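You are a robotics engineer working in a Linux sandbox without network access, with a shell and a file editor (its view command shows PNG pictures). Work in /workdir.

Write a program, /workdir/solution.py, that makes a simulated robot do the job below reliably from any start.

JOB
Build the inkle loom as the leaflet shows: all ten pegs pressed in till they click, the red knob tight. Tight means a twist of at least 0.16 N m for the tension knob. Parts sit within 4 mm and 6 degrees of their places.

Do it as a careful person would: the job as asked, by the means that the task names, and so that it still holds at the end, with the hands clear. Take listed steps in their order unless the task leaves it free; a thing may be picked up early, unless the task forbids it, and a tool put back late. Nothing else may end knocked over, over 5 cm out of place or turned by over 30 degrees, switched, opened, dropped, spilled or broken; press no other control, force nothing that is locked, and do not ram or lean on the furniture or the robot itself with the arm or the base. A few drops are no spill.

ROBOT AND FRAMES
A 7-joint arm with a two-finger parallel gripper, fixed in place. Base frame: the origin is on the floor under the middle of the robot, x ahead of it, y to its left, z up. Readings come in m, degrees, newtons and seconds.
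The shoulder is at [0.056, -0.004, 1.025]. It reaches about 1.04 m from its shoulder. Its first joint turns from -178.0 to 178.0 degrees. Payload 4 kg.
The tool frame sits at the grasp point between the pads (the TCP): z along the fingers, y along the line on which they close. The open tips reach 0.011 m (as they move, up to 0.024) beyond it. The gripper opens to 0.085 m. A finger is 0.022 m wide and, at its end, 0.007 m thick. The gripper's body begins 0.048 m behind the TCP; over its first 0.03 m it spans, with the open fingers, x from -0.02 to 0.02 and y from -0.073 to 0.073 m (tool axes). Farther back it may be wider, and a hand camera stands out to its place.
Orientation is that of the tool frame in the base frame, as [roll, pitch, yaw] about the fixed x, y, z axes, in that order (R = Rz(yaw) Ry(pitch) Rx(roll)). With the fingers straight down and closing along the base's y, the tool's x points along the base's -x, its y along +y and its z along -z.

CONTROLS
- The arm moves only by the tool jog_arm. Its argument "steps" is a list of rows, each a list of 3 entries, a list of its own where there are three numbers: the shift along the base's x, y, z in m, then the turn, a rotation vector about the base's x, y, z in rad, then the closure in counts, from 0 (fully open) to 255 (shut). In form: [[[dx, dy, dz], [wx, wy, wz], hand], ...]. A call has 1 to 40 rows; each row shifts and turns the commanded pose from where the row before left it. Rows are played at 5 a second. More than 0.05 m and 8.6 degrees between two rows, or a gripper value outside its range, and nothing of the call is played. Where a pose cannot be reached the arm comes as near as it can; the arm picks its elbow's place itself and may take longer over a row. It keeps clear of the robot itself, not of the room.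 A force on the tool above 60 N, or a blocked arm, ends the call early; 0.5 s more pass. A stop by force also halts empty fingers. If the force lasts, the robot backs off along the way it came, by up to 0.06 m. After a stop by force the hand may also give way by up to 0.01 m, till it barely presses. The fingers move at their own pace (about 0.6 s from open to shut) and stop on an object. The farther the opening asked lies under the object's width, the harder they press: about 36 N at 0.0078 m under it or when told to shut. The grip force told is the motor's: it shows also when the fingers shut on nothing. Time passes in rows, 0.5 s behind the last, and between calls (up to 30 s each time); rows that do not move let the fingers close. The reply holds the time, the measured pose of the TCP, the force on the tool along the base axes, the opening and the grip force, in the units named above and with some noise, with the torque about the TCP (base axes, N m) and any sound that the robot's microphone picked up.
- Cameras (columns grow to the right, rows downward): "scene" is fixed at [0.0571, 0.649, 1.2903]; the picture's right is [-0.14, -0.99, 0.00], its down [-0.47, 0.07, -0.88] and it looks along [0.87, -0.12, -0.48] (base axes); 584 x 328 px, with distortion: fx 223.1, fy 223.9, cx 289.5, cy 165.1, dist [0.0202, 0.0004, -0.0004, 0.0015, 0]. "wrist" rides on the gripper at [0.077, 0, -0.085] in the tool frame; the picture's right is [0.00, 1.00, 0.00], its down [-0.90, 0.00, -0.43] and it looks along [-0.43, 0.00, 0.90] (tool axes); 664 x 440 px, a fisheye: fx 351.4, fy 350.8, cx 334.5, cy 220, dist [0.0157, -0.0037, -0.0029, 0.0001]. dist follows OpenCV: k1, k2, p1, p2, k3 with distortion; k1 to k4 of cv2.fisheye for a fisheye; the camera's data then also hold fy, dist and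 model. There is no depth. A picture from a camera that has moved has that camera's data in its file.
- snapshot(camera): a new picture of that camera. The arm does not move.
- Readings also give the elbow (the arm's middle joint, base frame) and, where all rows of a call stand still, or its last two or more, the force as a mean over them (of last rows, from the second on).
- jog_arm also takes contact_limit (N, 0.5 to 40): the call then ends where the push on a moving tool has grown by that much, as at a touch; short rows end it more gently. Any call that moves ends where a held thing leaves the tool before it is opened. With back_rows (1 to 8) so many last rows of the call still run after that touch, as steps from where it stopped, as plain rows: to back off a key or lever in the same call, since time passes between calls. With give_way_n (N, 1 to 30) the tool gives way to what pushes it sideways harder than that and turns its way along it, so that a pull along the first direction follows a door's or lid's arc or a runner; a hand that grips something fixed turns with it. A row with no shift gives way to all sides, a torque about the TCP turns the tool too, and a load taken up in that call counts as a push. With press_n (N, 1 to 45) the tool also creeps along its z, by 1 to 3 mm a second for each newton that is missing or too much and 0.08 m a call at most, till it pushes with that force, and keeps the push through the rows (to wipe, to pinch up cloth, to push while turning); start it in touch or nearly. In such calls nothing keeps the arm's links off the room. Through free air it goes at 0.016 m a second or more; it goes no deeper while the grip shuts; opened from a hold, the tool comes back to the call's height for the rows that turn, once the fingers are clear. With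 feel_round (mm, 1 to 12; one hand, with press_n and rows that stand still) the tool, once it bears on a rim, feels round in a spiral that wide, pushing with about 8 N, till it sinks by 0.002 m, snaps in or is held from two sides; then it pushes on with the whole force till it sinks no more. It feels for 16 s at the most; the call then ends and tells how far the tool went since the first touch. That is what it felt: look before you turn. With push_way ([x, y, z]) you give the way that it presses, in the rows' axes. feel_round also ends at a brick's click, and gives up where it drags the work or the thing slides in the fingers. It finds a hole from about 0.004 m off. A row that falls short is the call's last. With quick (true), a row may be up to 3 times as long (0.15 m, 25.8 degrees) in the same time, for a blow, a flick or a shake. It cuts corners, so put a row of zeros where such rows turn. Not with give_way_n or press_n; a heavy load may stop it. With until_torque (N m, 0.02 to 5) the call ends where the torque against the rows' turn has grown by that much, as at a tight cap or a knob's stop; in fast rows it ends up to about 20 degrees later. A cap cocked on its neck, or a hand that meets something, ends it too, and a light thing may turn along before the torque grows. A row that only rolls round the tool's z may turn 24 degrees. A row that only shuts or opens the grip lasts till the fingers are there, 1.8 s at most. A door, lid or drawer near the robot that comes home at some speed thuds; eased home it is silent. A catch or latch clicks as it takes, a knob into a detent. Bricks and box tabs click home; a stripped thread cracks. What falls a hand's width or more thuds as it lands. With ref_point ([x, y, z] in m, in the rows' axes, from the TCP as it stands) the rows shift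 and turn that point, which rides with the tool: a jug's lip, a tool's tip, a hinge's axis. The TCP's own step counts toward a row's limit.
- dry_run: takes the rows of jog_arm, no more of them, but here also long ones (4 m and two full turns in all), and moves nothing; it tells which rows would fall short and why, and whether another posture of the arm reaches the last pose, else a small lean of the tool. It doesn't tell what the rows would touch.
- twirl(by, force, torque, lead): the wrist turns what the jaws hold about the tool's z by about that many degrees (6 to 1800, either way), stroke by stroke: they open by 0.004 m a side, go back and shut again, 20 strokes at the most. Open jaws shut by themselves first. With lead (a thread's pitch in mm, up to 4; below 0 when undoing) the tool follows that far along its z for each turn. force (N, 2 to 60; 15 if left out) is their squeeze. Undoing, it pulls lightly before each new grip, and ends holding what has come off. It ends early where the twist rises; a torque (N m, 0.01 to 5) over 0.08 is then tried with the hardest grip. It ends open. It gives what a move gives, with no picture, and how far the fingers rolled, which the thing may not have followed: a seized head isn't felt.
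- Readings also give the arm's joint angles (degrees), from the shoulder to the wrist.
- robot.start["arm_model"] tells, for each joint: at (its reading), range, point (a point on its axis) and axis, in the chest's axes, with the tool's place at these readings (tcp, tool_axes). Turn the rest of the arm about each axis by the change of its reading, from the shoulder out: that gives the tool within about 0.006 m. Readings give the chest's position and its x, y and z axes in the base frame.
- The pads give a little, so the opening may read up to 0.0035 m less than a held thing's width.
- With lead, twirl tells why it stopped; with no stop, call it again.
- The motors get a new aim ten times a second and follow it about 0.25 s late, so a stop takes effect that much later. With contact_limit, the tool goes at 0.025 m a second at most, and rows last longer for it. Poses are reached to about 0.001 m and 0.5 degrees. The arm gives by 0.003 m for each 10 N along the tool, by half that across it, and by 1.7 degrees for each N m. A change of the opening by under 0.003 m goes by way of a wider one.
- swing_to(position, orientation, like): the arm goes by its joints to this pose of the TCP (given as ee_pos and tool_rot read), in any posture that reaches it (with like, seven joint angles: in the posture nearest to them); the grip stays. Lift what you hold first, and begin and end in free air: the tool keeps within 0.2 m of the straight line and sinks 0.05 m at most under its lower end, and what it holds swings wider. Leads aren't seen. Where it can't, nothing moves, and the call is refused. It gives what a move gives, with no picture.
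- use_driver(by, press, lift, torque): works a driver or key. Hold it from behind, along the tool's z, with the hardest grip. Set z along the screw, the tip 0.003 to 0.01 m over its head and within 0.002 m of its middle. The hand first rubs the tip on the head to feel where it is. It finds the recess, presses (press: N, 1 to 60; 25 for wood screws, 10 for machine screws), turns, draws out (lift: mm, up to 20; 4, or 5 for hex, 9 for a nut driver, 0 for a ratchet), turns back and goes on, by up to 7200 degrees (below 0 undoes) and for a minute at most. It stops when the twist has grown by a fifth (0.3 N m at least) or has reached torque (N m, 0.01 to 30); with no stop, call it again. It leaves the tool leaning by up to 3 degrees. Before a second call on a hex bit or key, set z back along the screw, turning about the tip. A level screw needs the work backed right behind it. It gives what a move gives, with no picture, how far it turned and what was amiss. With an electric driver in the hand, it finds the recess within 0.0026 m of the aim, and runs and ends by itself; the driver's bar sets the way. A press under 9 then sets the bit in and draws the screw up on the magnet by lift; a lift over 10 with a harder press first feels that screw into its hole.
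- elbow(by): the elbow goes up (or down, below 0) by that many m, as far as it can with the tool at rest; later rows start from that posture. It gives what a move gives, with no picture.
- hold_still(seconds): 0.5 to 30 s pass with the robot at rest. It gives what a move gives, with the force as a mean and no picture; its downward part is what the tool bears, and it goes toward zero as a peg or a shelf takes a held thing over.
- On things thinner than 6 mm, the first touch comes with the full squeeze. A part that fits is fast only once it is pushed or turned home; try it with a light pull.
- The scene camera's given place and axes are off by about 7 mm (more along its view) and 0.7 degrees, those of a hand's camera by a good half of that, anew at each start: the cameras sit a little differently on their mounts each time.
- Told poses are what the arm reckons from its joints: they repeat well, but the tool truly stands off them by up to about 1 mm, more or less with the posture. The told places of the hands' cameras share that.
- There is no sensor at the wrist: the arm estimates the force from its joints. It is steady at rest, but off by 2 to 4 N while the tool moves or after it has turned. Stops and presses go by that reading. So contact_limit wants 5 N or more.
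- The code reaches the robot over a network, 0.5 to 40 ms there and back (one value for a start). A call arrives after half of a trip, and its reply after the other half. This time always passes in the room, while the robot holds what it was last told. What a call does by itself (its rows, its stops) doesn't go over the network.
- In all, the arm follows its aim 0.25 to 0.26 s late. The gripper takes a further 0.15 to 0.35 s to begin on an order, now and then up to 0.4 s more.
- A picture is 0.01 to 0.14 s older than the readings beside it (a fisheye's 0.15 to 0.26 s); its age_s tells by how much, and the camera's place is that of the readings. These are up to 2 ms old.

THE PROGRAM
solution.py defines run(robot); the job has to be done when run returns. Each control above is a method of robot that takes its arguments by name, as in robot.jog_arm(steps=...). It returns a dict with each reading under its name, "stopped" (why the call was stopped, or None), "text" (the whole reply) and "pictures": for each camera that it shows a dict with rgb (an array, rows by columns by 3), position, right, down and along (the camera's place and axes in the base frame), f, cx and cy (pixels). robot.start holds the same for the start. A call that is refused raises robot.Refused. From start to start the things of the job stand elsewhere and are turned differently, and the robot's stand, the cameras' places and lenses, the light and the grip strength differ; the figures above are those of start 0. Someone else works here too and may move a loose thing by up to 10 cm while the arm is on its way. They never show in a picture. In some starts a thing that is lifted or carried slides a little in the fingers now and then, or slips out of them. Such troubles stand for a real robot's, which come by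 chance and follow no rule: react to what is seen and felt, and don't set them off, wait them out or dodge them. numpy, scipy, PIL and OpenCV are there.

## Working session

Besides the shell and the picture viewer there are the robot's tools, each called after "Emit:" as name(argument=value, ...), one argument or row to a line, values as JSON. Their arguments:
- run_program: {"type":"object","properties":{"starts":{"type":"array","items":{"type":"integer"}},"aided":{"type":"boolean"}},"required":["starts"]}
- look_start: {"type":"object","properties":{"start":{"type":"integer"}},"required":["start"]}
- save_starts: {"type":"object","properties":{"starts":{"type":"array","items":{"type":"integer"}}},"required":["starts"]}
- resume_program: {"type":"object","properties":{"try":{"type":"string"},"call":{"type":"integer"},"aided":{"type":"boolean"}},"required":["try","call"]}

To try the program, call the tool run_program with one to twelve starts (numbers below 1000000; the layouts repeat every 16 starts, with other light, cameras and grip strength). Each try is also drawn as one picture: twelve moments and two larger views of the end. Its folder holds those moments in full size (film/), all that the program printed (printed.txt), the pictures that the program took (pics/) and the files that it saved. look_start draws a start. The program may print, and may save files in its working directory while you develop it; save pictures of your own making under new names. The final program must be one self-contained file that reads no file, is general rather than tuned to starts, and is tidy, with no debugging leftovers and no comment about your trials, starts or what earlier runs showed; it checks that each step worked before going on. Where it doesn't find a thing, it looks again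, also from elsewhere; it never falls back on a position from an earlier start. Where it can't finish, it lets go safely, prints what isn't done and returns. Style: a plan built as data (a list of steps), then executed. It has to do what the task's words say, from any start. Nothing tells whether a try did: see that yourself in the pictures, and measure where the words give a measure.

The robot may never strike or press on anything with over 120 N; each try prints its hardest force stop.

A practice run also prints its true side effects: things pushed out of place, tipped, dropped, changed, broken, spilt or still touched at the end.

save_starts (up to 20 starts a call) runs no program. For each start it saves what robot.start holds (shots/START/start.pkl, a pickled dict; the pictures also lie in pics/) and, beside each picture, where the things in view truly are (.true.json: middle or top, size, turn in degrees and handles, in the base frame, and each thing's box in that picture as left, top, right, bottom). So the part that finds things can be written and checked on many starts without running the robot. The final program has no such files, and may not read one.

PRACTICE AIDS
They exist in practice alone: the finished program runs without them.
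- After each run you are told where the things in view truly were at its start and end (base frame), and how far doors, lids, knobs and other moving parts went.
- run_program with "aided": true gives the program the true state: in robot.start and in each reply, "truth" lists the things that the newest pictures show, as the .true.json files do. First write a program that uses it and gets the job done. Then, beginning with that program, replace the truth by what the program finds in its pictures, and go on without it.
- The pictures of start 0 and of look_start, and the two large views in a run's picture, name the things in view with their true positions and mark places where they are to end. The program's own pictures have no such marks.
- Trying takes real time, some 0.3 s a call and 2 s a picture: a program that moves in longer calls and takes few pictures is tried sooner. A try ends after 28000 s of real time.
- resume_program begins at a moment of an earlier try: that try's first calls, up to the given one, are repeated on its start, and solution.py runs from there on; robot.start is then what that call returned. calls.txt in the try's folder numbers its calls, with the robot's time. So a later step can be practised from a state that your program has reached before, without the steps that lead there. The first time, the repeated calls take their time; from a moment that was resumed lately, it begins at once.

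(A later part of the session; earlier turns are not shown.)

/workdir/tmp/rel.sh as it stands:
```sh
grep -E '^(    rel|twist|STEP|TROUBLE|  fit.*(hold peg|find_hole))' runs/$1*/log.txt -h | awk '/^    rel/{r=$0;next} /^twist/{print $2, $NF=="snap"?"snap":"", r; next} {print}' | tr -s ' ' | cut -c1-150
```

Emit:
resume_program(
  try="023_start26",
  call=335,
  aided=true,
)

```text
start 26: the program ran to its end; ended at 588 s after 57 calls; force stops 0; side effects: loom peg is still touched; picture: runs/029_start26/film.png
truly, at the start (base frame, m): short post middle [0.87, 0.121, 0.758], turned 105.0 degrees; tall post middle [1.007, -0.031, 0.755], turned -163.0 degrees; medium post middle [0.635, 0.171, 0.758], turned -41.0 degrees; tension block middle [0.527, 0.315, 0.762], turned -45.0 degrees; brass washer middle [0.605, 0.237, 0.76], turned -45.0 degrees; warp peg middle [0.329, 0.527, 0.763], turned -45.0 degrees; warp peg middle [0.359, 0.497, 0.763], turned -45.0 degrees; warp peg middle [0.389, 0.468, 0.763], turned -45.0 degrees; warp peg middle [0.418, 0.438, 0.763], turned -45.0 degrees; warp peg middle [0.448, 0.408, 0.763], turned -45.0 degrees; warp peg middle [0.421, 0.619, 0.763], turned -45.0 degrees; warp peg middle [0.451, 0.589, 0.763], turned -45.0 degrees; warp peg middle [0.48, 0.56, 0.763], turned -45.0 degrees; warp peg middle [0.51, 0.53, 0.763], turned -45.0 degrees; warp peg middle [0.54, 0.5, 0.763], turned -45.0 degrees; tension knob middle [0.412, 0.324, 0.753], turned 112.0 degrees
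truly, at the end (base frame, m): short post middle [0.624, 0.462, 0.816], turned -45.0 degrees; tall post middle [0.688, 0.403, 0.877], turned -45.0 degrees; medium post middle [0.814, 0.27, 0.836], turned -45.0 degrees; tension block middle [0.527, 0.315, 0.762], turned -45.0 degrees; brass washer middle [0.605, 0.237, 0.76], turned -45.0 degrees; warp peg middle [0.33, 0.527, 0.763], turned -45.0 degrees; warp peg middle [0.359, 0.498, 0.763], turned -45.0 degrees; warp peg middle [0.664, 0.378, 0.937], turned -45.0 degrees; warp peg middle [0.661, 0.377, 0.857], turned -46.0 degrees; warp peg middle [0.597, 0.434, 0.814], turned -45.0 degrees; warp peg middle [0.421, 0.619, 0.763], turned -45.0 degrees; warp peg middle [0.663, 0.377, 0.978], turned -46.0 degrees; warp peg middle [0.662, 0.377, 0.897], turned -46.0 degrees; warp peg middle [0.66, 0.376, 0.817], turned -45.0 degrees; warp peg middle [0.596, 0.434, 0.854], turned -45.0 degrees; tension knob middle [0.411, 0.324, 0.753], turned 111.0 degrees
Traceback (most recent call last):
KeyError
END t 588.2 calls 392 pics 6 cpu 1
```

```bash
cd /workdir; bash tmp/rel.sh 029
```

```text
STEP 14 press peg 5 into the tall post call 336 t 492.2 cpu 0
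 fit#9 check_hold peg [4] sup 0.86 n52 moved [0.1 0.7 0.2] [-0.1 0. 0.1] err [ 0. 2.1 -1.1] yaw -45.3/-45 tilt 2.1/88
 fit#12 find_hole hole [5] sup 1.00 n18 moved [-0.2 -4.4 -0. ] [ 0. 0. -0.] 
-22 rel left [-0.8 9.2 -5. ] lean -1.5 tilt 88 post [-50.4 17.6 91.2] bel [ 0.2 1. -0.8]
-19 rel left [-0.1 9.2 -5. ] lean -0.8 tilt 88 post [-50.4 19. 91.2] bel [-0.1 0.7 -1.5]
-15 rel left [-0.8 9.2 -4. ] lean 0.2 tilt 88 post [-50.4 20.4 91.2] bel [-0.1 1.3 -0.8]
-11 rel left [-0.4 8.1 -2. ] lean 0.8 tilt 89 post [-49.7 22.6 91.2] bel [-0.5 1. -0.7]
-7 rel left [ 0.3 6.7 -2. ] lean 2.0 tilt 89 post [-49. 23.3 92.2] bel [-0. 1. -1.5]
-4 rel left [-0.4 3.9 -2. ] lean 1.8 tilt 89 post [-49.7 24. 92.2] bel [-0.4 1. -1.5]
-2 rel left [-0.4 3.2 -2. ] lean 2.3 tilt 88 post [-49. 24.7 92.2] bel [-0.3 0.8 -1.6]
ham10 rel left [ 0.7 3.5 -1. ] lean 2.4 tilt 89 post [-49.7 25.4 95.2] bel [ 0.1 1.3 -1.1]
ham10 rel left [-0. 4.2 -1. ] lean 2.6 tilt 89 post [-49.7 25.4 94.2] bel [ 0.2 1.8 -0.8]
ham10 rel left [-0. 2.8 -1. ] lean 2.6 tilt 89 post [-49.7 25.4 94.2] bel [ 0.3 0.6 -0.7]
ham15 rel left [ 0.3 3.9 -0. ] lean 2.7 tilt 89 post [-50.5 26.1 94.2] bel [ 0.3 1.2 -0.8]
ham15 rel left [-0. 4.2 -1. ] lean 2.7 tilt 88 post [-50.4 24.7 93.2] bel [-0.2 1.2 -1.5]
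ham15 rel left [-0. 4.2 -1.5] lean 2.7 tilt 89 post [-49.7 25.4 94.2] bel [ 0.4 1.2 -1.5]
still rel left [ 0.7 3.5 -1.5] lean 2.6 tilt 89 post [-49.7 25.4 94.2] bel [ 0.6 0.9 -1.6]
still rel left [ 0.7 3.5 -0. ] lean 2.6 tilt 89 post [-49.7 25.4 94.2] bel [ 0.6 0.9 -0.7]
slow rel left [-0. 4.2 -1. ] lean 2.6 tilt 89 post [-50.4 24.7 93.2] bel [ 0. 1.4 -0.7]
slow rel left [ 0.7 3.5 -1. ] lean 2.6 tilt 88 post [-50.4 24.7 93.2] bel [ 0.4 0.9 -0.7]
slow rel left [-0.7 3.5 -1. ] lean 2.3 tilt 88 post [-50.4 24.7 93.2] bel [ 0.1 1.4 -0.9]
slow rel left [-0.7 3.5 -1.5] lean 2.3 tilt 88 post [-50.4 24.7 93.2] bel [-0.1 1.4 -1.2]
cone rel left [-3.2 2.4 -1. ] lean 2.2 tilt 89 post [-50.4 24.7 93.2] bel [-0.3 0.4 -1.6]
cone rel left [-2.9 2.8 -0. ] lean 2.3 tilt 89 post [-50.4 24.7 93.2] bel [ 0.1 0.6 -1. ]
cone rel left [-3.2 3.2 -1. ] lean 2.3 tilt 88 post [-51.2 25.4 93.2] bel [-0.4 1.1 -1.7]
cone rel left [-3.2 2.4 -1. ] lean 1.9 tilt 89 post [-50.4 24.7 92.2] bel [-0.7 1. -0.9]
fast rel left [ 0.3 2.5 -1. ] lean 2.3 tilt 89 post [-49.7 25.4 92.2] bel [ 0.1 0.5 -1.2]
fast rel left [ 0.7 3.5 -1. ] lean 2.6 tilt 89 post [-50.4 24.7 92.2] bel [ 0.2 1.2 -1.6]
fast rel left [-0.7 3.5 -1. ] lean 2.6 tilt 89 post [-49.7 25.4 92.2] bel [-0.8 1. -1.1]
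fast rel left [ 0.3 3.9 -1. ] lean 2.7 tilt 88 post [-50.5 26.1 92.2] bel [ 0.3 1.2 -1.4]
low rel left [-0.7 3.5 -0. ] lean 2.5 tilt 88 post [-49.7 25.4 92.2] bel [-0. 1.4 -0.7]
low rel left [-0.7 3.5 -1. ] lean 2.2 tilt 88 post [-50.4 24.7 92.2] bel [-0.2 1.6 -1.2]
low rel left [-0. 2.8 -1. ] lean 2.5 tilt 88 post [-49.7 25.4 92.2] bel [ 0.1 0.8 -1.4]
low rel left [-0. 2.8 -0. ] lean 2.2 tilt 88 post [-50.4 24.7 91.2] bel [ 0.2 0.9 -0.7]
dither rel left [ 0.3 2.5 -1. ] lean 1.9 tilt 88 post [-49. 24.7 91.2] bel [ 0.3 0.9 -1.3]
dither rel left [ 1. 3.2 -1. ] lean 2.0 tilt 88 post [-49. 24.7 92.2] bel [ 0.5 1.6 -0.6]
dither rel left [-0.4 3.9 -2. ] lean 2.4 tilt 88 post [-49.7 25.4 92.2] bel [ 0.1 1.6 -1.4]
dither rel left [ 0.3 2.5 -1. ] lean 2.0 tilt 88 post [-49. 24.7 92.2] bel [ 0.4 1. -1.2]
```

```bash
cd /workdir && wc -l src/* && cat src/p0_head.py src/p7_job.py
```

```text
   13 src/p0_head.py
  153 src/p1_geom.py
  183 src/p2_parts.py
  260 src/p3_vision.py
  221 src/p4_arm.py
  189 src/p5_scout.py
  151 src/p6_plan.py
  330 src/p7_job.py
 1500 total
"""Builds the inkle loom: finds the parts with the wrist camera and fits them in the leaflet's order.

Lengths are in metres and angles in degrees; a pose is a 4 x 4 matrix in the robot's base frame.
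"""
import itertools
from contextlib import suppress
from dataclasses import dataclass, field, replace

import cv2
import numpy as np
from numpy.linalg import inv, norm
from scipy.spatial.transform import Rotation



# ---------------------------------------------------------------- the work

SEATS = {"block": pose((*STUD[:2], 0.011)), "washer": pose((*STUD[:2], 0.023)), "knob": pose((*STUD[:2], 0.032)),
         **{name: pose((x, MORTISE_Y, -MORTISE_DEPTH), X * 90) for name, x in MORTISE_X.items()}}
THREAD_PITCH = 0.00125
SEATING_TURN = 2270
STAND_OFF = 0.034
POST_LEAN = 2
WIGGLE = 0.0009


class Builder:
    def __init__(self, robot):
        self.arm, self.room = Arm(robot), Room()
        self.pilot = Pilot(self.arm, self.room)
        self.scout, self.planner = Scout(self.pilot), Planner(self.pilot)
        self.held = self.hold = None
        self.wound = 0

    def pick(self, name, hold, path):
        arm, room = self.arm, self.room
        arm.opening = hold.opening
        self.pilot.travel(backed(room.loose[name] @ hold.tool, HOVER), path)
        self.scout.confirm(name)
        grasp = room.loose[name] @ hold.tool
        arm.go(backed(grasp, 0.022))
        arm.feel(grasp)
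        short = carry(inv(grasp), arm.pose[:3, 3])
        if norm(short) < 0.003:
            arm.grip(0)
        if abs(arm.width - hold.width) > 0.003:
            self.release(hold)
            self.scout.views = []
            raise Trouble(f"the fingers did not get round the {kind_of(name)}")
        del room.loose[name]
        self.held, self.hold = name, replace(hold, tool=hold.tool @ pose(short * (1, 0, 1)))
        self.pilot.load = self.planner.load(name, self.hold.tool)
        arm.go(shifted(grasp, Z * 0.06))

    def in_hand(self):
        return shape_of(self.held), self.arm.pose @ inv(self.hold.tool)

    def take_aim(self):
        """Sees how the held part sits in the fingers and where the base is, both in one picture."""
        picture = self.arm.picture()
        self.scout.check_hold(self.held, self.hold, picture)
        self.scout.check_base(picture, self.in_hand())

    def release(self, hold):
        """Opens the fingers and draws them away."""
        self.arm.grip(hold.opening)
        self.held, self.pilot.load = None, NO_LOAD
        self.arm.go(backed(self.arm.aim, HOVER))

    def bring(self, goal):
        """Carries the held part to where it comes to a goal from."""
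        tool = self.hold.tool
        self.pilot.travel(shifted(goal.pose, goal.lead) @ tool, self.planner.work_path(goal, tool))

    def lay_down(self, goal):
        name = self.held
        self.bring(goal)
        with suppress(Trouble):
            self.scout.check_hold(name, self.hold, self.arm.picture())
            self.arm.go(shifted(goal.pose, Z * 0.012) @ self.hold.tool)
        self.arm.feel(goal.pose @ self.hold.tool)
        self.room.loose[name] = self.in_hand()[1]
        self.release(self.hold)

    def drag(self, name):
        """Hooks the shut fingers behind a part that lies too far off, and pulls it nearer."""
        arm, T = self.arm, self.room.loose[name]
        points, hand = carry(T, shape_of(name).points()), hand_points(0)
        nearest = points[norm(points - arm.kinematics.shoulder, axis=-1).argmin()]
        out = arm.outward(nearest)
        end = points[np.abs((points - nearest) @ np.cross(Z, out)) < 0.04]
        behind = end[(end @ out).argmax()]
        tip = np.r_[(behind + out * 0.015)[:2], self.room.mat[2, 3] + 0.003]
        for tilt in (20, 30, 40, 50, 58):
            hook = backed(frame(tip + Z * 0.011 * sin(tilt), out * sin(tilt) - Z * cos(tilt), out), fingertip(0))
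            path = through(shifted(hook, Z * 0.06), hook, shifted(hook, -out * 0.12), shifted(hook, Z * 0.06 - out * 0.11))
            if min(map(arm.kinematics.ease, path)) > 8 and self.room.gap(path, hand, name) > 0.001:
                arm.opening = 0
                self.pilot.travel(shifted(hook, Z * 0.06), path)
                arm.feel(hook)
                arm.feel(shifted(arm.pose, Z * 0.001 - out * 0.12), 15)
                arm.go(shifted(arm.pose, Z * 0.06 + out * 0.01))
                return
        raise Trouble(f"the {kind_of(name)} lies where it cannot be taken")

    def fetch(self, name, goals):
        """Takes a part so that it suits one of the goals; lays it down afresh or pulls it nearer first if need be."""
        kind, planner = kind_of(name), self.planner
        holds, fitting = holds_of(kind), fitting_holds(kind)
        for _ in range(6):
            self.scout.locate(name)
            T = self.room.loose[name]
            choice = (kind == "peg" or tilt_of(T) < 12) and planner.choose(name, T, fitting, goals)
            if choice:
                self.pick(name, choice[0], choice[2])
                return choice[1]
            choice = (planner.choose(name, T, holds, planner.free_places(name, fitting[0]))
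                      or planner.choose(name, T, holds, planner.free_places(name, min(holds, key=lambda h: h.cost))))
            if choice:
                self.pick(name, choice[0], choice[2])
                self.lay_down(choice[1])
            else:
                self.drag(name)
        raise Trouble(f"the {kind} cannot be taken the right way round")

    def lower(self, goal, entry):
        """Lines the held part up by sight and lowers it on to a goal; for the last entry metres it is guided."""
        arm, room = self.arm, self.room
        seat = inv(room.base) @ goal.pose
        for _ in range(3):
            self.bring(replace(goal, pose=room.base @ seat))
            self.take_aim()
            tool = room.base @ seat @ self.hold.tool
            arm.go(shifted(tool, Z * (entry + 0.006)))
            arm.feel(shifted(tool, Z * -0.002))
            if arm.pose[2, 3] > tool[2, 3] + 0.0025:
                arm.play(still=5, press_n=12, feel_round=3, push_way=[0, 0, -1])
            if arm.pose[2, 3] < tool[2, 3] + 0.0025:
                return
            arm.go(shifted(tool, goal.lead))
        raise Trouble(f"the {self.held} will not go down into its place")

    # ---- the steps of the plan

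    def find_kit(self):
        self.scout.find_base()
        self.scout.survey()

    def set_block(self):
        self.lower(self.fetch("block", [Goal(self.room.base @ SEATS["block"], Z * 0.050)]), STUD[2])
        self.release(self.hold)
        self.scout.check_seat("block", SEATS["block"])

    def set_washer(self):
        """The fingertips meet the block before the washer does; it slides the last bit down the stud by itself."""
        above = shifted(self.room.base @ SEATS["washer"], Z * 0.009)
        goal = self.fetch("washer", [Goal(above @ pose(turn=Z * spin), Z * 0.020) for spin in range(0, 360, 30)])
        tips = carry(self.hold.tool, hand_points(self.hold.width))[:, 2].min()
        drop = 0.010 + tips
        self.lower(Goal(shifted(goal.pose, Z * -drop), goal.lead), drop + 0.001)
        self.release(self.hold)
        self.scout.check_seat("washer", SEATS["washer"])

    def set_post(self, name):
        self.lower(self.fetch(name, [Goal(self.room.base @ SEATS[name], Z * 0.045)]), MORTISE_DEPTH)
        self.release(self.hold)
        self.scout.check_seat(name, SEATS[name])

    def start_knob(self):
        """Sets the knob on the stud and gives it a quarter turn, so that the thread takes."""
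        self.wound = 0
        starts = [self.room.base @ self.knob_seat() @ pose(turn=Z * spin) for spin in range(0, 360, 30)]
        self.lower(self.fetch("knob", [Goal(T, Z * 0.020, [T @ pose(turn=Z * -88)]) for T in starts]), 0)
        self.wind(88)
        self.arm.grip(self.hold.opening)
        self.wind(-44)
        self.release(self.hold)
        self.scout.check_seat("knob", self.knob_seat())

    def knob_seat(self):
        """Where the knob is on the base, to judge by how far it has been wound on."""
        return shifted(SEATS["knob"], Z * THREAD_PITCH * max(0, SEATING_TURN - self.wound) / 360)

    def wind(self, angle):
        """Turns the hand clockwise about the stud, down its thread if it grips; tells whether nothing stopped it."""
        arm, stud = self.arm, carry(self.room.base, STUD)
        gripping, quick, start = arm.opening == 0, abs(angle) > 60, arm.aim
        lead = THREAD_PITCH / 360 * (gripping and self.wound < SEATING_TURN)
        path = [shifted(turned(start, stud, Z * -a), Z * -a * lead)
                for a in np.linspace(0, angle, int(abs(angle) / (16.1 if quick else 8.1)) + 2)[1:]]
        free = arm.play(path, quick=quick, **({"until_torque": 0.8} if gripping else {}))
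        if gripping:
            self.wound += (20 - turn_between(start, arm.pose)[2]) % 360 - 20
        return free

    def tighten_knob(self):
        """Winds the knob down in long strokes, then in short ones till it no longer follows the hand.

        The fully squeezed pads slip on it, or take the whole base along, only at a twist well over the one asked.
        """
        arm, room, lobe = self.arm, self.room, 360 / KNOB_LOBES
        hold, sweep = self.planner.turning_hold(room.base @ self.knob_seat())
        arm.opening = hold.opening
        grasp = room.base @ self.knob_seat() @ hold.tool
        self.pilot.travel(backed(grasp, HOVER), between(backed(grasp, HOVER), grasp))
        self.scout.check_seat("knob", self.knob_seat())
        grasp = room.base @ self.knob_seat() @ hold.tool
        arm.go(backed(grasp, 0.022))
        arm.feel(grasp)
        stalls, spin, most = 0, None, max(self.wound, SEATING_TURN) + 540
        while self.wound < most:
            half = lobe / 4 if stalls else np.clip((SEATING_TURN - 30 - self.wound) / 2, lobe / 4, sweep)
            self.wind(turn_between(room.base @ hold.tool, arm.aim)[2] - half)
            before, picture = room.base, arm.picture()
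            self.scout.check_base(picture)
            knob = fit(SHAPES["knob"], room.base @ self.knob_seat(), [picture], (0.002, 0.002, 0.0005, 0.1, 0.1, 0.1)).pose
            spin, spin_before = knob_spin(picture, knob) + self.wound, spin
            if spin_before is not None:
                slip = abs((spin - spin_before + lobe / 2) % lobe - lobe / 2)
                stalls = stalls + 2 if turn_between(before, room.base)[2] < -4 else (stalls + 1) * (slip > lobe / 4)
                print("stroke", round(self.wound), "slip", round(slip, 1), "stalls", stalls, arm.torque.round(2))
            if stalls >= 2:
                break
            arm.go(room.base @ self.knob_seat() @ pose(turn=Z * half) @ hold.tool)
            arm.grip(0)
            if abs(arm.width - hold.width) > 0.003:
                break
            self.wind(lobe / 2 if stalls else 2 * half)
            arm.grip(hold.opening)
        self.release(hold)
        if stalls < 2:
            raise Trouble("the knob does not come tight")
        self.scout.check_seat("knob", SEATS["knob"])
        self.scout.check_seat("block", SEATS["block"])

    def press_peg(self, post, number):
        """The post is loose in its mortise and leans back as it is pushed, so the peg is pointed down to match."""
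        arm, room, height = self.arm, self.room, peg_holes(post)[number - 1]
        hole = SEATS[post] @ pose((0, height, POST_FACE), X * -90)
        place = room.base @ hole @ pose(turn=X * -POST_LEAN)
        goals = [Goal(T, room.base[:3, 1] * -0.045 + Z * 0.07, [T @ pose(turn=Y * way) for way in (15, -15)], abs(roll))
                 for roll in (0, 10, -10, 20, -20) for T in [place @ pose(turn=Y * roll)]]
        pegs = [name for name in room.loose if kind_of(name) == "peg"] or ["peg 0"]
        goal = self.fetch(min(pegs, key=lambda name: norm(room.loose.get(name, place)[:3, 3] - arm.pose[:3, 3])), goals)
        seat = inv(room.base) @ goal.pose
        for rise in (0.0005, 0.0018, -0.0008):
            self.bring(replace(goal, pose=room.base @ seat))
            self.take_aim()
            arm.go(room.base @ shifted(seat, Y * -STAND_OFF) @ self.hold.tool)
            aside = self.scout.find_hole(hole, self.in_hand())
            if self.twist_in(shifted(seat, (aside, 0, rise)), height * sin(POST_LEAN)):
                self.release(self.hold)
                room.fitted[f"peg {number} of the {post}"] = hole
                return
        raise Trouble("the peg will not click in")

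    def twist_in(self, seat, give):
        """Works the peg in, ever more slowly, till it clicks; the post may give way by so much before that.

        A straight push would tip the base over. Twisted and wiggled, the peg creeps in while the base barely tips.
        """
        arm, base = self.arm, self.room.base

        def tool_at(depth, phase):
            tipping = max(0, depth - give + 0.002) / POST_LENGTH["tall post"]
            peg = shifted(seat, (WIGGLE * cos(phase), depth, WIGGLE * sin(phase) + 0.044 * tipping))
            peg = turned(peg, peg[:3, 3], X * -np.degrees(tipping))
            return base @ peg @ pose(turn=Y * (abs((phase + 270) % 360 - 180) - 90) / 6) @ self.hold.tool

        inward = give + 0.007 - np.geomspace(1.5 * give + TENON + 0.009, 0.0008, 32)
        depths = np.r_[inward, np.linspace(inward[-1], inward[0], 10)[1:]]
        arm.go(tool_at(depths[0], 0))
        arm.heard = ""
        for start, end in zip(depths, depths[1:]):
            path = list(map(tool_at, np.linspace(start, end, 9)[1:], range(45, 361, 45)))
            arm.play(between(arm.aim, path[0]) + path[1:])
            arm.trim()
            print("twist", round((end - give) * 1000, 1), (arm.force @ base[:3, :3]).round(1), arm.heard)
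            if "snap" in arm.heard:
                return True
        arm.go(tool_at(-STAND_OFF, 0))
        return False

    def stand_clear(self):
        self.pilot.look(self.room.base[:3, 3], 0.42)

    def recover(self):
        """After trouble: sees where the base is now, and lays down whatever the hand still holds."""
        arm, room, name = self.arm, self.room, self.held
        if name and abs(arm.width - self.hold.width) > 0.006:
            room.loose[name] = shifted(self.in_hand()[1], Z * (room.mat[2, 3] - arm.pose[2, 3]))
            self.release(self.hold)
        if self.scout.surveys:
            picture = self.pilot.look(room.base[:3, 3], 0.38)
            self.scout.check_base(picture, *[self.in_hand()] if self.held else [])
        if self.held:
            here, goals = self.in_hand()[1], self.planner.free_places(name, self.hold)
            if not goals:
                raise Trouble(f"there is no room to lay the {kind_of(name)} down")
            self.lay_down(min(goals, key=lambda goal: goal.cost + norm(turn_between(here, goal.pose)) / 5))


@dataclass
class Step:
    words: str
    action: object
    arguments: tuple = ()


PLAN = [
    Step("find the base and the parts", Builder.find_kit),
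    Step("set the tension block over the stud", Builder.set_block),
    Step("put the washer on the stud", Builder.set_washer),
    Step("start the knob on the stud", Builder.start_knob),
    Step("turn the knob tight", Builder.tighten_knob),
    *(Step(f"stand the {post} in its mortise", Builder.set_post, (post,))
      for post in ("short post", "medium post", "tall post")),
    *(Step(f"press peg {number} into the {post}", Builder.press_peg, (post, number))
      for post in ("short post", "tall post", "medium post") for number in range(1, len(peg_holes(post)) + 1)),
    Step("take the hand clear", Builder.stand_clear),
]
TRIES = 4


def attempt(builder, step, refusal):
    """Does a step, trying again after trouble; tells whether it is done."""
    for again in range(TRIES):
        try:
            if again:
                builder.recover()
            step.action(builder, *step.arguments)
            return True
        except (Trouble, refusal) as trouble:
            print(f"{step.words}: {trouble}")
    with suppress(Trouble, refusal):
        builder.recover()
    return False


def run(robot):
    builder = Builder(robot)
    left = list(itertools.dropwhile(lambda step: attempt(builder, step, robot.Refused), PLAN))
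    print("Not done: " + "; ".join(step.words for step in left) if left else "The loom is built.")
```

```bash
cd /workdir && cat src/p4_arm.py && cat tmp/x_top.py tmp/rel.sh
```

```text
# ---------------------------------------------------------------- the arm and the room it moves in

class Trouble(Exception):
    """Something went otherwise than planned; the step may be tried again."""


class Arm:
    """The robot's controls, in terms of poses: aim is the one commanded and pose the one measured.

    The fingers go to self.opening during every move.
    """

    def __init__(self, robot):
        self.robot, self.kinematics, self.camera = robot, Kinematics(robot.start), Camera()
        self.opening, self.heard = FULLY_OPEN, ""
        self.read(robot.start)
        self.aim = self.pose
        self.first_picture = Picture(robot.start["pictures"]["wrist"], self.pose, self.width, self.camera)
        self.mount = inv(self.pose) @ self.first_picture.told

    def read(self, reply):
        self.pose = pose(reply["ee_pos"])
        self.pose[:3, :3] = Rotation.from_euler("xyz", reply["tool_rot"], degrees=True).as_matrix()
        self.joints, self.width = np.array(reply["joint angles"]), reply["grip_width"]
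        self.force, self.torque = np.array(reply.get("mean force", reply["force"])), np.array(reply["ft_torque"])
        self.stopped = reply["stopped"]
        self.heard += str(reply.get("heard", ""))

    def play(self, path=(), still=0, **options):
        """Takes the tool through poses, a row for each, and rests for still rows; tells whether nothing stopped it."""
        closure, path = int(255 * (1 - self.opening / FULLY_OPEN)), [self.aim, *path]
        path += path[-1:] * still
        rows = [[(B[:3, 3] - A[:3, 3]).tolist(), np.radians(turn_between(A, B)).round(7).tolist(), closure]
                for A, B in zip(path, path[1:])]
        for first in range(0, len(rows), 40):
            self.read(self.robot.jog_arm(steps=rows[first:first + 40], **options))
            self.aim = self.pose if self.stopped or "press_n" in options else path[min(first + 40, len(rows))]
            if self.stopped:
                return False
        return True

    def run(self, path):
        if not self.play(between(self.aim, path[0]) + path[1:]):
            raise Trouble(f"a move was cut short ({self.stopped})")
        if norm(self.pose[:3, 3] - path[-1][:3, 3]) > 0.012 or norm(turn_between(self.pose, path[-1])) > 4:
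            raise Trouble("the arm did not get where it was sent")

    def go(self, *poses):
        self.run(through(self.aim, *poses))

    def feel(self, T, limit=9):
        """Moves slowly to a pose; tells whether it got there without touching anything."""
        return self.play(between(self.aim, T, 0.004), contact_limit=limit)

    def grip(self, opening):
        self.opening = opening
        self.play(still=1)

    def swing(self, T, joints):
        """Goes to a pose by the joints; tells whether the robot found a way."""
        angles = Rotation.from_matrix(T[:3, :3]).as_euler("xyz", degrees=True).tolist()
        try:
            self.read(self.robot.swing_to(position=T[:3, 3].tolist(), orientation=angles, like=joints.tolist()))
        except self.robot.Refused:
            return False
        self.aim = self.pose if self.stopped else T
        return True

    def trim(self):
        """Takes out the drift between the aim and the pose that the arm has come to rest at, a third at a time."""
        place, off = self.aim[:3, 3], self.pose[:3, 3] - self.aim[:3, 3]
        self.aim = shifted(turned(self.aim, place, turn_between(self.aim, self.pose) / 3), off / 3)

    def picture(self):
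        self.play(still=1)
        self.trim()
        return Picture(self.robot.snapshot(camera="wrist")["pictures"]["wrist"], self.pose, self.width, self.camera)

    def outward(self, place):
        """The level direction from the shoulder to a place."""
        return unit((place - self.kinematics.shoulder) * (1, 1, 0))


def kind_of(name):
    return "peg" if name.startswith("peg") else name


def shape_of(name):
    return SHAPES[kind_of(name)]


@dataclass
class Room:
    """Where things are: loose parts in the robot's frame, fitted parts in the base's, and what stands round them."""
    base: np.ndarray = None
    mat: np.ndarray = None
    loose: dict = field(default_factory=dict)
    fitted: dict = field(default_factory=dict)
    fixtures: dict = field(default_factory=dict)

    def lay_out(self, mat):
        """Notes the mat, the table under it and the space behind it, where the leaflet stands."""
        half = np.array(MAT_SIZE) / 2
        self.mat = mat
        self.fixtures = {
            "mat": (Shape(1).box(-half * (1, 1, 2), half * (1, 1, 0)), mat),
            "table": (Shape(1).box((-2, -0.4, -1), (2, 1, -MAT_SIZE[2])), mat),
            "leaflet": (Shape(1).box((-0.45, 0, 0), (0.45, 1, 0.27)), mat @ pose(Y * (half[1] + 0.02), X * -12))}

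    def note_cradles(self):
        """A peg or washer that lies raised above the mat has its rack or plinth under it."""
        for name, T in self.loose.items():
            place = carry(inv(self.mat), T[:3, 3])
            if kind_of(name) == "peg" and place[2] > 0.0095:
                self.fixtures[f"rack of {name}"] = RACK, frame(T[:3, 3], Z, np.cross(T[:3, 1], Z))
            if name == "washer" and place[2] > 0.005:
                self.fixtures["plinth"] = PLINTH, self.mat @ pose(place)

    def things(self, *but):
        places = {**self.loose, **{name: self.base @ T for name, T in self.fitted.items()}, "base": self.base}
        return [(shape_of(name), T) for name, T in places.items() if name not in but and T is not None]

    def gap(self, path, points, *but):
        """How far points that ride along a path keep from everything, up to 0.03."""
        cloud, least = np.concatenate([carry(T, points) for T in path]), 0.03
        for shape, T in self.things(*but) + [thing for name, thing in self.fixtures.items() if name not in but]:
            for low, high in shape.boxes:
                top = T[2, 3] + np.maximum(T[2, :3] * low, T[2, :3] * high).sum()
                near = carry(inv(T), cloud[cloud[:, 2] < top + least])
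                least = np.maximum(low - near, near - high).max(-1).min(initial=least)
        return least


NO_LOAD = np.zeros((0, 3))


class Pilot:
    """Takes the hand from place to place without touching anything; load is what it holds, as points of the tool."""

    def __init__(self, arm, room):
        self.arm, self.room, self.kinematics = arm, room, arm.kinematics
        self.load = NO_LOAD

    def routes(self, A, B, points, *but):
        """Clear paths from A to B for points that ride with the tool, the shortest first."""
        needed = min(0.02, self.room.gap([A, B], points, *but) - 0.001)
        paths = []
        for laps in (0, 1, -1):
            paths.append(between(A, B, laps=laps))
            for rise, pull in itertools.product((0.01, 0.06, 0.12, 0.2), (0, 0.1)):
                height = max(A[2, 3], B[2, 3]) + rise
                first, last = (shifted(T, Z * (height - T[2, 3]) - pull * self.arm.outward(T[:3, 3])) for T in (A, B))
                paths.append(between(A, first) + between(first, last, laps=laps) + between(last, B))
        for path in sorted(paths, key=len):
            if self.kinematics.ease(path[len(path) // 2]) > -20 and self.room.gap(path, points, *but) > needed:
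                yield path

    def try_route(self, goal, ahead, points, wanted):
        """Follows the first route that leaves the joints the wanted margin, if there is one."""
        now = self.kinematics.margin(self.arm.joints)
        for path in itertools.islice(self.routes(self.arm.aim, goal, points), 12):
            margins = self.kinematics.follow(self.arm.joints, path + ahead)[:, 0]
            if margins.min() > min(4, wanted, now - 1) and margins[len(path) - 1:].min() > wanted:
                self.arm.run(path)
                return True
        return False

    def travel(self, goal, ahead=()):
        """Goes to a pose, in a posture from which the poses ahead can be reached."""
        points, ahead = np.vstack([hand_points(max(self.arm.width, self.arm.opening)), self.load]), list(ahead)
        best = self.kinematics.follow(self.kinematics.postures(goal), [goal] + ahead).min(0).max()
        if self.try_route(goal, ahead, points, 0 if len(self.load) else np.clip(best - 3, 0, 10)):
            return
        self.change_posture(goal, ahead, points)
        if not self.try_route(goal, ahead, points, np.clip(best - 5, 0, 8)) and not self.try_route(goal, ahead, points, -2):
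            raise Trouble("there is no way to go on from here")

    def parked(self, T):
        """The pose moved to above everything, at an easy distance from the shoulder."""
        place = self.kinematics.shoulder + self.arm.outward(T[:3, 3]) * (0.42 + 0.15 * sin(tilt_of(T)))
        place[2] = T[2, 3] if self.room.mat is None else self.room.mat[2, 3] + 0.33
        return shifted(T, place - T[:3, 3])

    def change_posture(self, goal, ahead, points):
        """Parks the hand and swings into the posture that best suits what is to come."""
        if not self.try_route(self.parked(self.arm.pose), [], points, -2):
            self.arm.go(shifted(self.arm.pose, Z * 0.08))
        there = self.parked(goal)
        postures = self.kinematics.postures(there)
        margins = self.kinematics.follow(postures, [there] + between(there, goal) + ahead).min(0)
        merits = (np.minimum(margins, 20) - np.abs(postures - self.arm.joints).max(-1) / 30
                  - np.abs(self.kinematics.SWIVELS) / 15)
        for joints in postures[np.argsort(-merits)]:
            if self.arm.swing(there, joints):
                return

    def viewpoints(self, at, distance, aside, ahead, roll):
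        """Poses of the tool from which the camera sees a point much as asked, the closest to that first."""
        out = self.arm.outward(at)
        left, points = np.cross(Z, out), np.vstack([hand_points(FULLY_OPEN), self.load])
        choices = itertools.product((1, 1.3, 1.7), (0, 10, -10, 20, -20, 30, 40, 50, 60), (0, 30, -30, 60, -60))
        for farther, lean, twist in sorted(choices, key=lambda c: 80 * c[0] + abs(c[1]) + abs(c[2]) / 4):
            sight = unit(out * np.tan(np.radians(min(ahead + lean, 65))) + left * np.tan(np.radians(aside)) - Z)
            right = out * sin(roll + twist) - left * cos(roll + twist)
            T = frame(at - sight * distance * farther, sight, right) @ inv(self.arm.mount)
            if self.kinematics.ease(T) > 14 and self.room.gap([T], points) > 0.02:
                yield T

    def look(self, at, distance=0.22, aside=0, ahead=0, roll=0):
        """A picture of a point from above, the line of sight leaning aside and ahead by about so much."""
        arm = self.arm
        choices = list(itertools.islice(self.viewpoints(at, distance, aside, ahead, roll), 8))
        if not choices:
            raise Trouble("the camera cannot be brought to look there")
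        direct = (T for T in choices if self.kinematics.follow(arm.joints, between(arm.aim, T)).min() > 10)
        if not len(self.load):
            arm.opening = FULLY_OPEN
        self.travel(next(direct, choices[0]))
        return arm.picture()
def twist_in(self,seat,give):
    arm,base=self.arm,self.room.base
    arm.robot.snapshot(camera='scene')
    def at(d,dx=0,dz=0,tw=0,pitch=0,yaw=0):
        tipping=max(0,d/1000+0.003)/0.234
        peg=shifted(seat,(dx/1000,give+d/1000,dz/1000+0.044*tipping)); peg=turned(peg,peg[:3,3],(pitch-np.degrees(tipping),0,yaw))
        return base@peg@pose(turn=Y*tw)@self.hold.tool
    tri=np.array((1,2,1,0,-1,-2,-1,0))/2; ph=np.arange(45,361,45)
    def cyc(path,**k):
        arm.play(between(arm.aim,path[0])+path[1:] if not k else path,**k)
    arm.go(at(-26)); arm.heard=''
    for d0,d1 in [(-26,-22),(-22,-19),(-19,-15),(-15,-11),(-11,-7),(-7,-4),(-4,-2)]:
        cyc([at(d0+(d1-d0)*(i+1)/8,0.9*cos(p),0.9*sin(p),15*t) for i,(p,t) in enumerate(zip(ph,tri))]); arm.trim(); print('twist',d1,arm.heard)
    S={'still':lambda: cyc([at(-1)]*8),
       'base':lambda: cyc([at(-1,0.9*cos(p),0.9*sin(p),15*t) for p,t in zip(ph,tri)]),
       'slow':lambda: cyc([at(-1,tw=5*t) for t in tri]),
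       'fast':lambda: cyc([at(-1,tw=36*t) for t in tri],quick=True),
       'cone':lambda: cyc([at(-1,pitch=4*sin(p),yaw=4*cos(p)) for p in ph]),
       'conetw':lambda: cyc([at(-1,tw=12*t,pitch=4*sin(p),yaw=4*cos(p)) for p,t in zip(ph,tri)]),
       'low':lambda: cyc([at(-1,0,-2-2*sin(p),15*t) for p,t in zip(ph,tri)]),
       'dither':lambda: cyc([at(-1,2*cos(p),2*sin(p),15*t) for p,t in zip(ph,tri)]),
       'ham10':lambda: cyc([at(d,tw=t) for d,t in ((-7,-4),(-13,-4),(7,4),(7,4),(-1,0))]),
       'ham15':lambda: cyc([at(d,tw=t) for d,t in ((-10,-4),(-18,-4),(12,4),(12,4),(-1,0))],quick=True)}
    for name,n in SEQ:
        for k in range(n):
            S[name](); arm.trim(); print('twist',name,arm.heard)
            if 'snap' in arm.heard: return True
    raise KeyError
Builder.twist_in=twist_in
SEQ=[('ham10',3),('ham15',3),('still',2),('slow',4),('cone',4),('fast',4),('low',4),('dither',4)]
grep -E '^(    rel|twist|STEP|TROUBLE|  fit.*(hold peg|find_hole))' runs/$1*/log.txt -h | awk '/^    rel/{r=$0;next} /^twist/{print $2, $NF=="snap"?"snap":"", r; next} {print}' | tr -s ' ' | cut -c1-150
```

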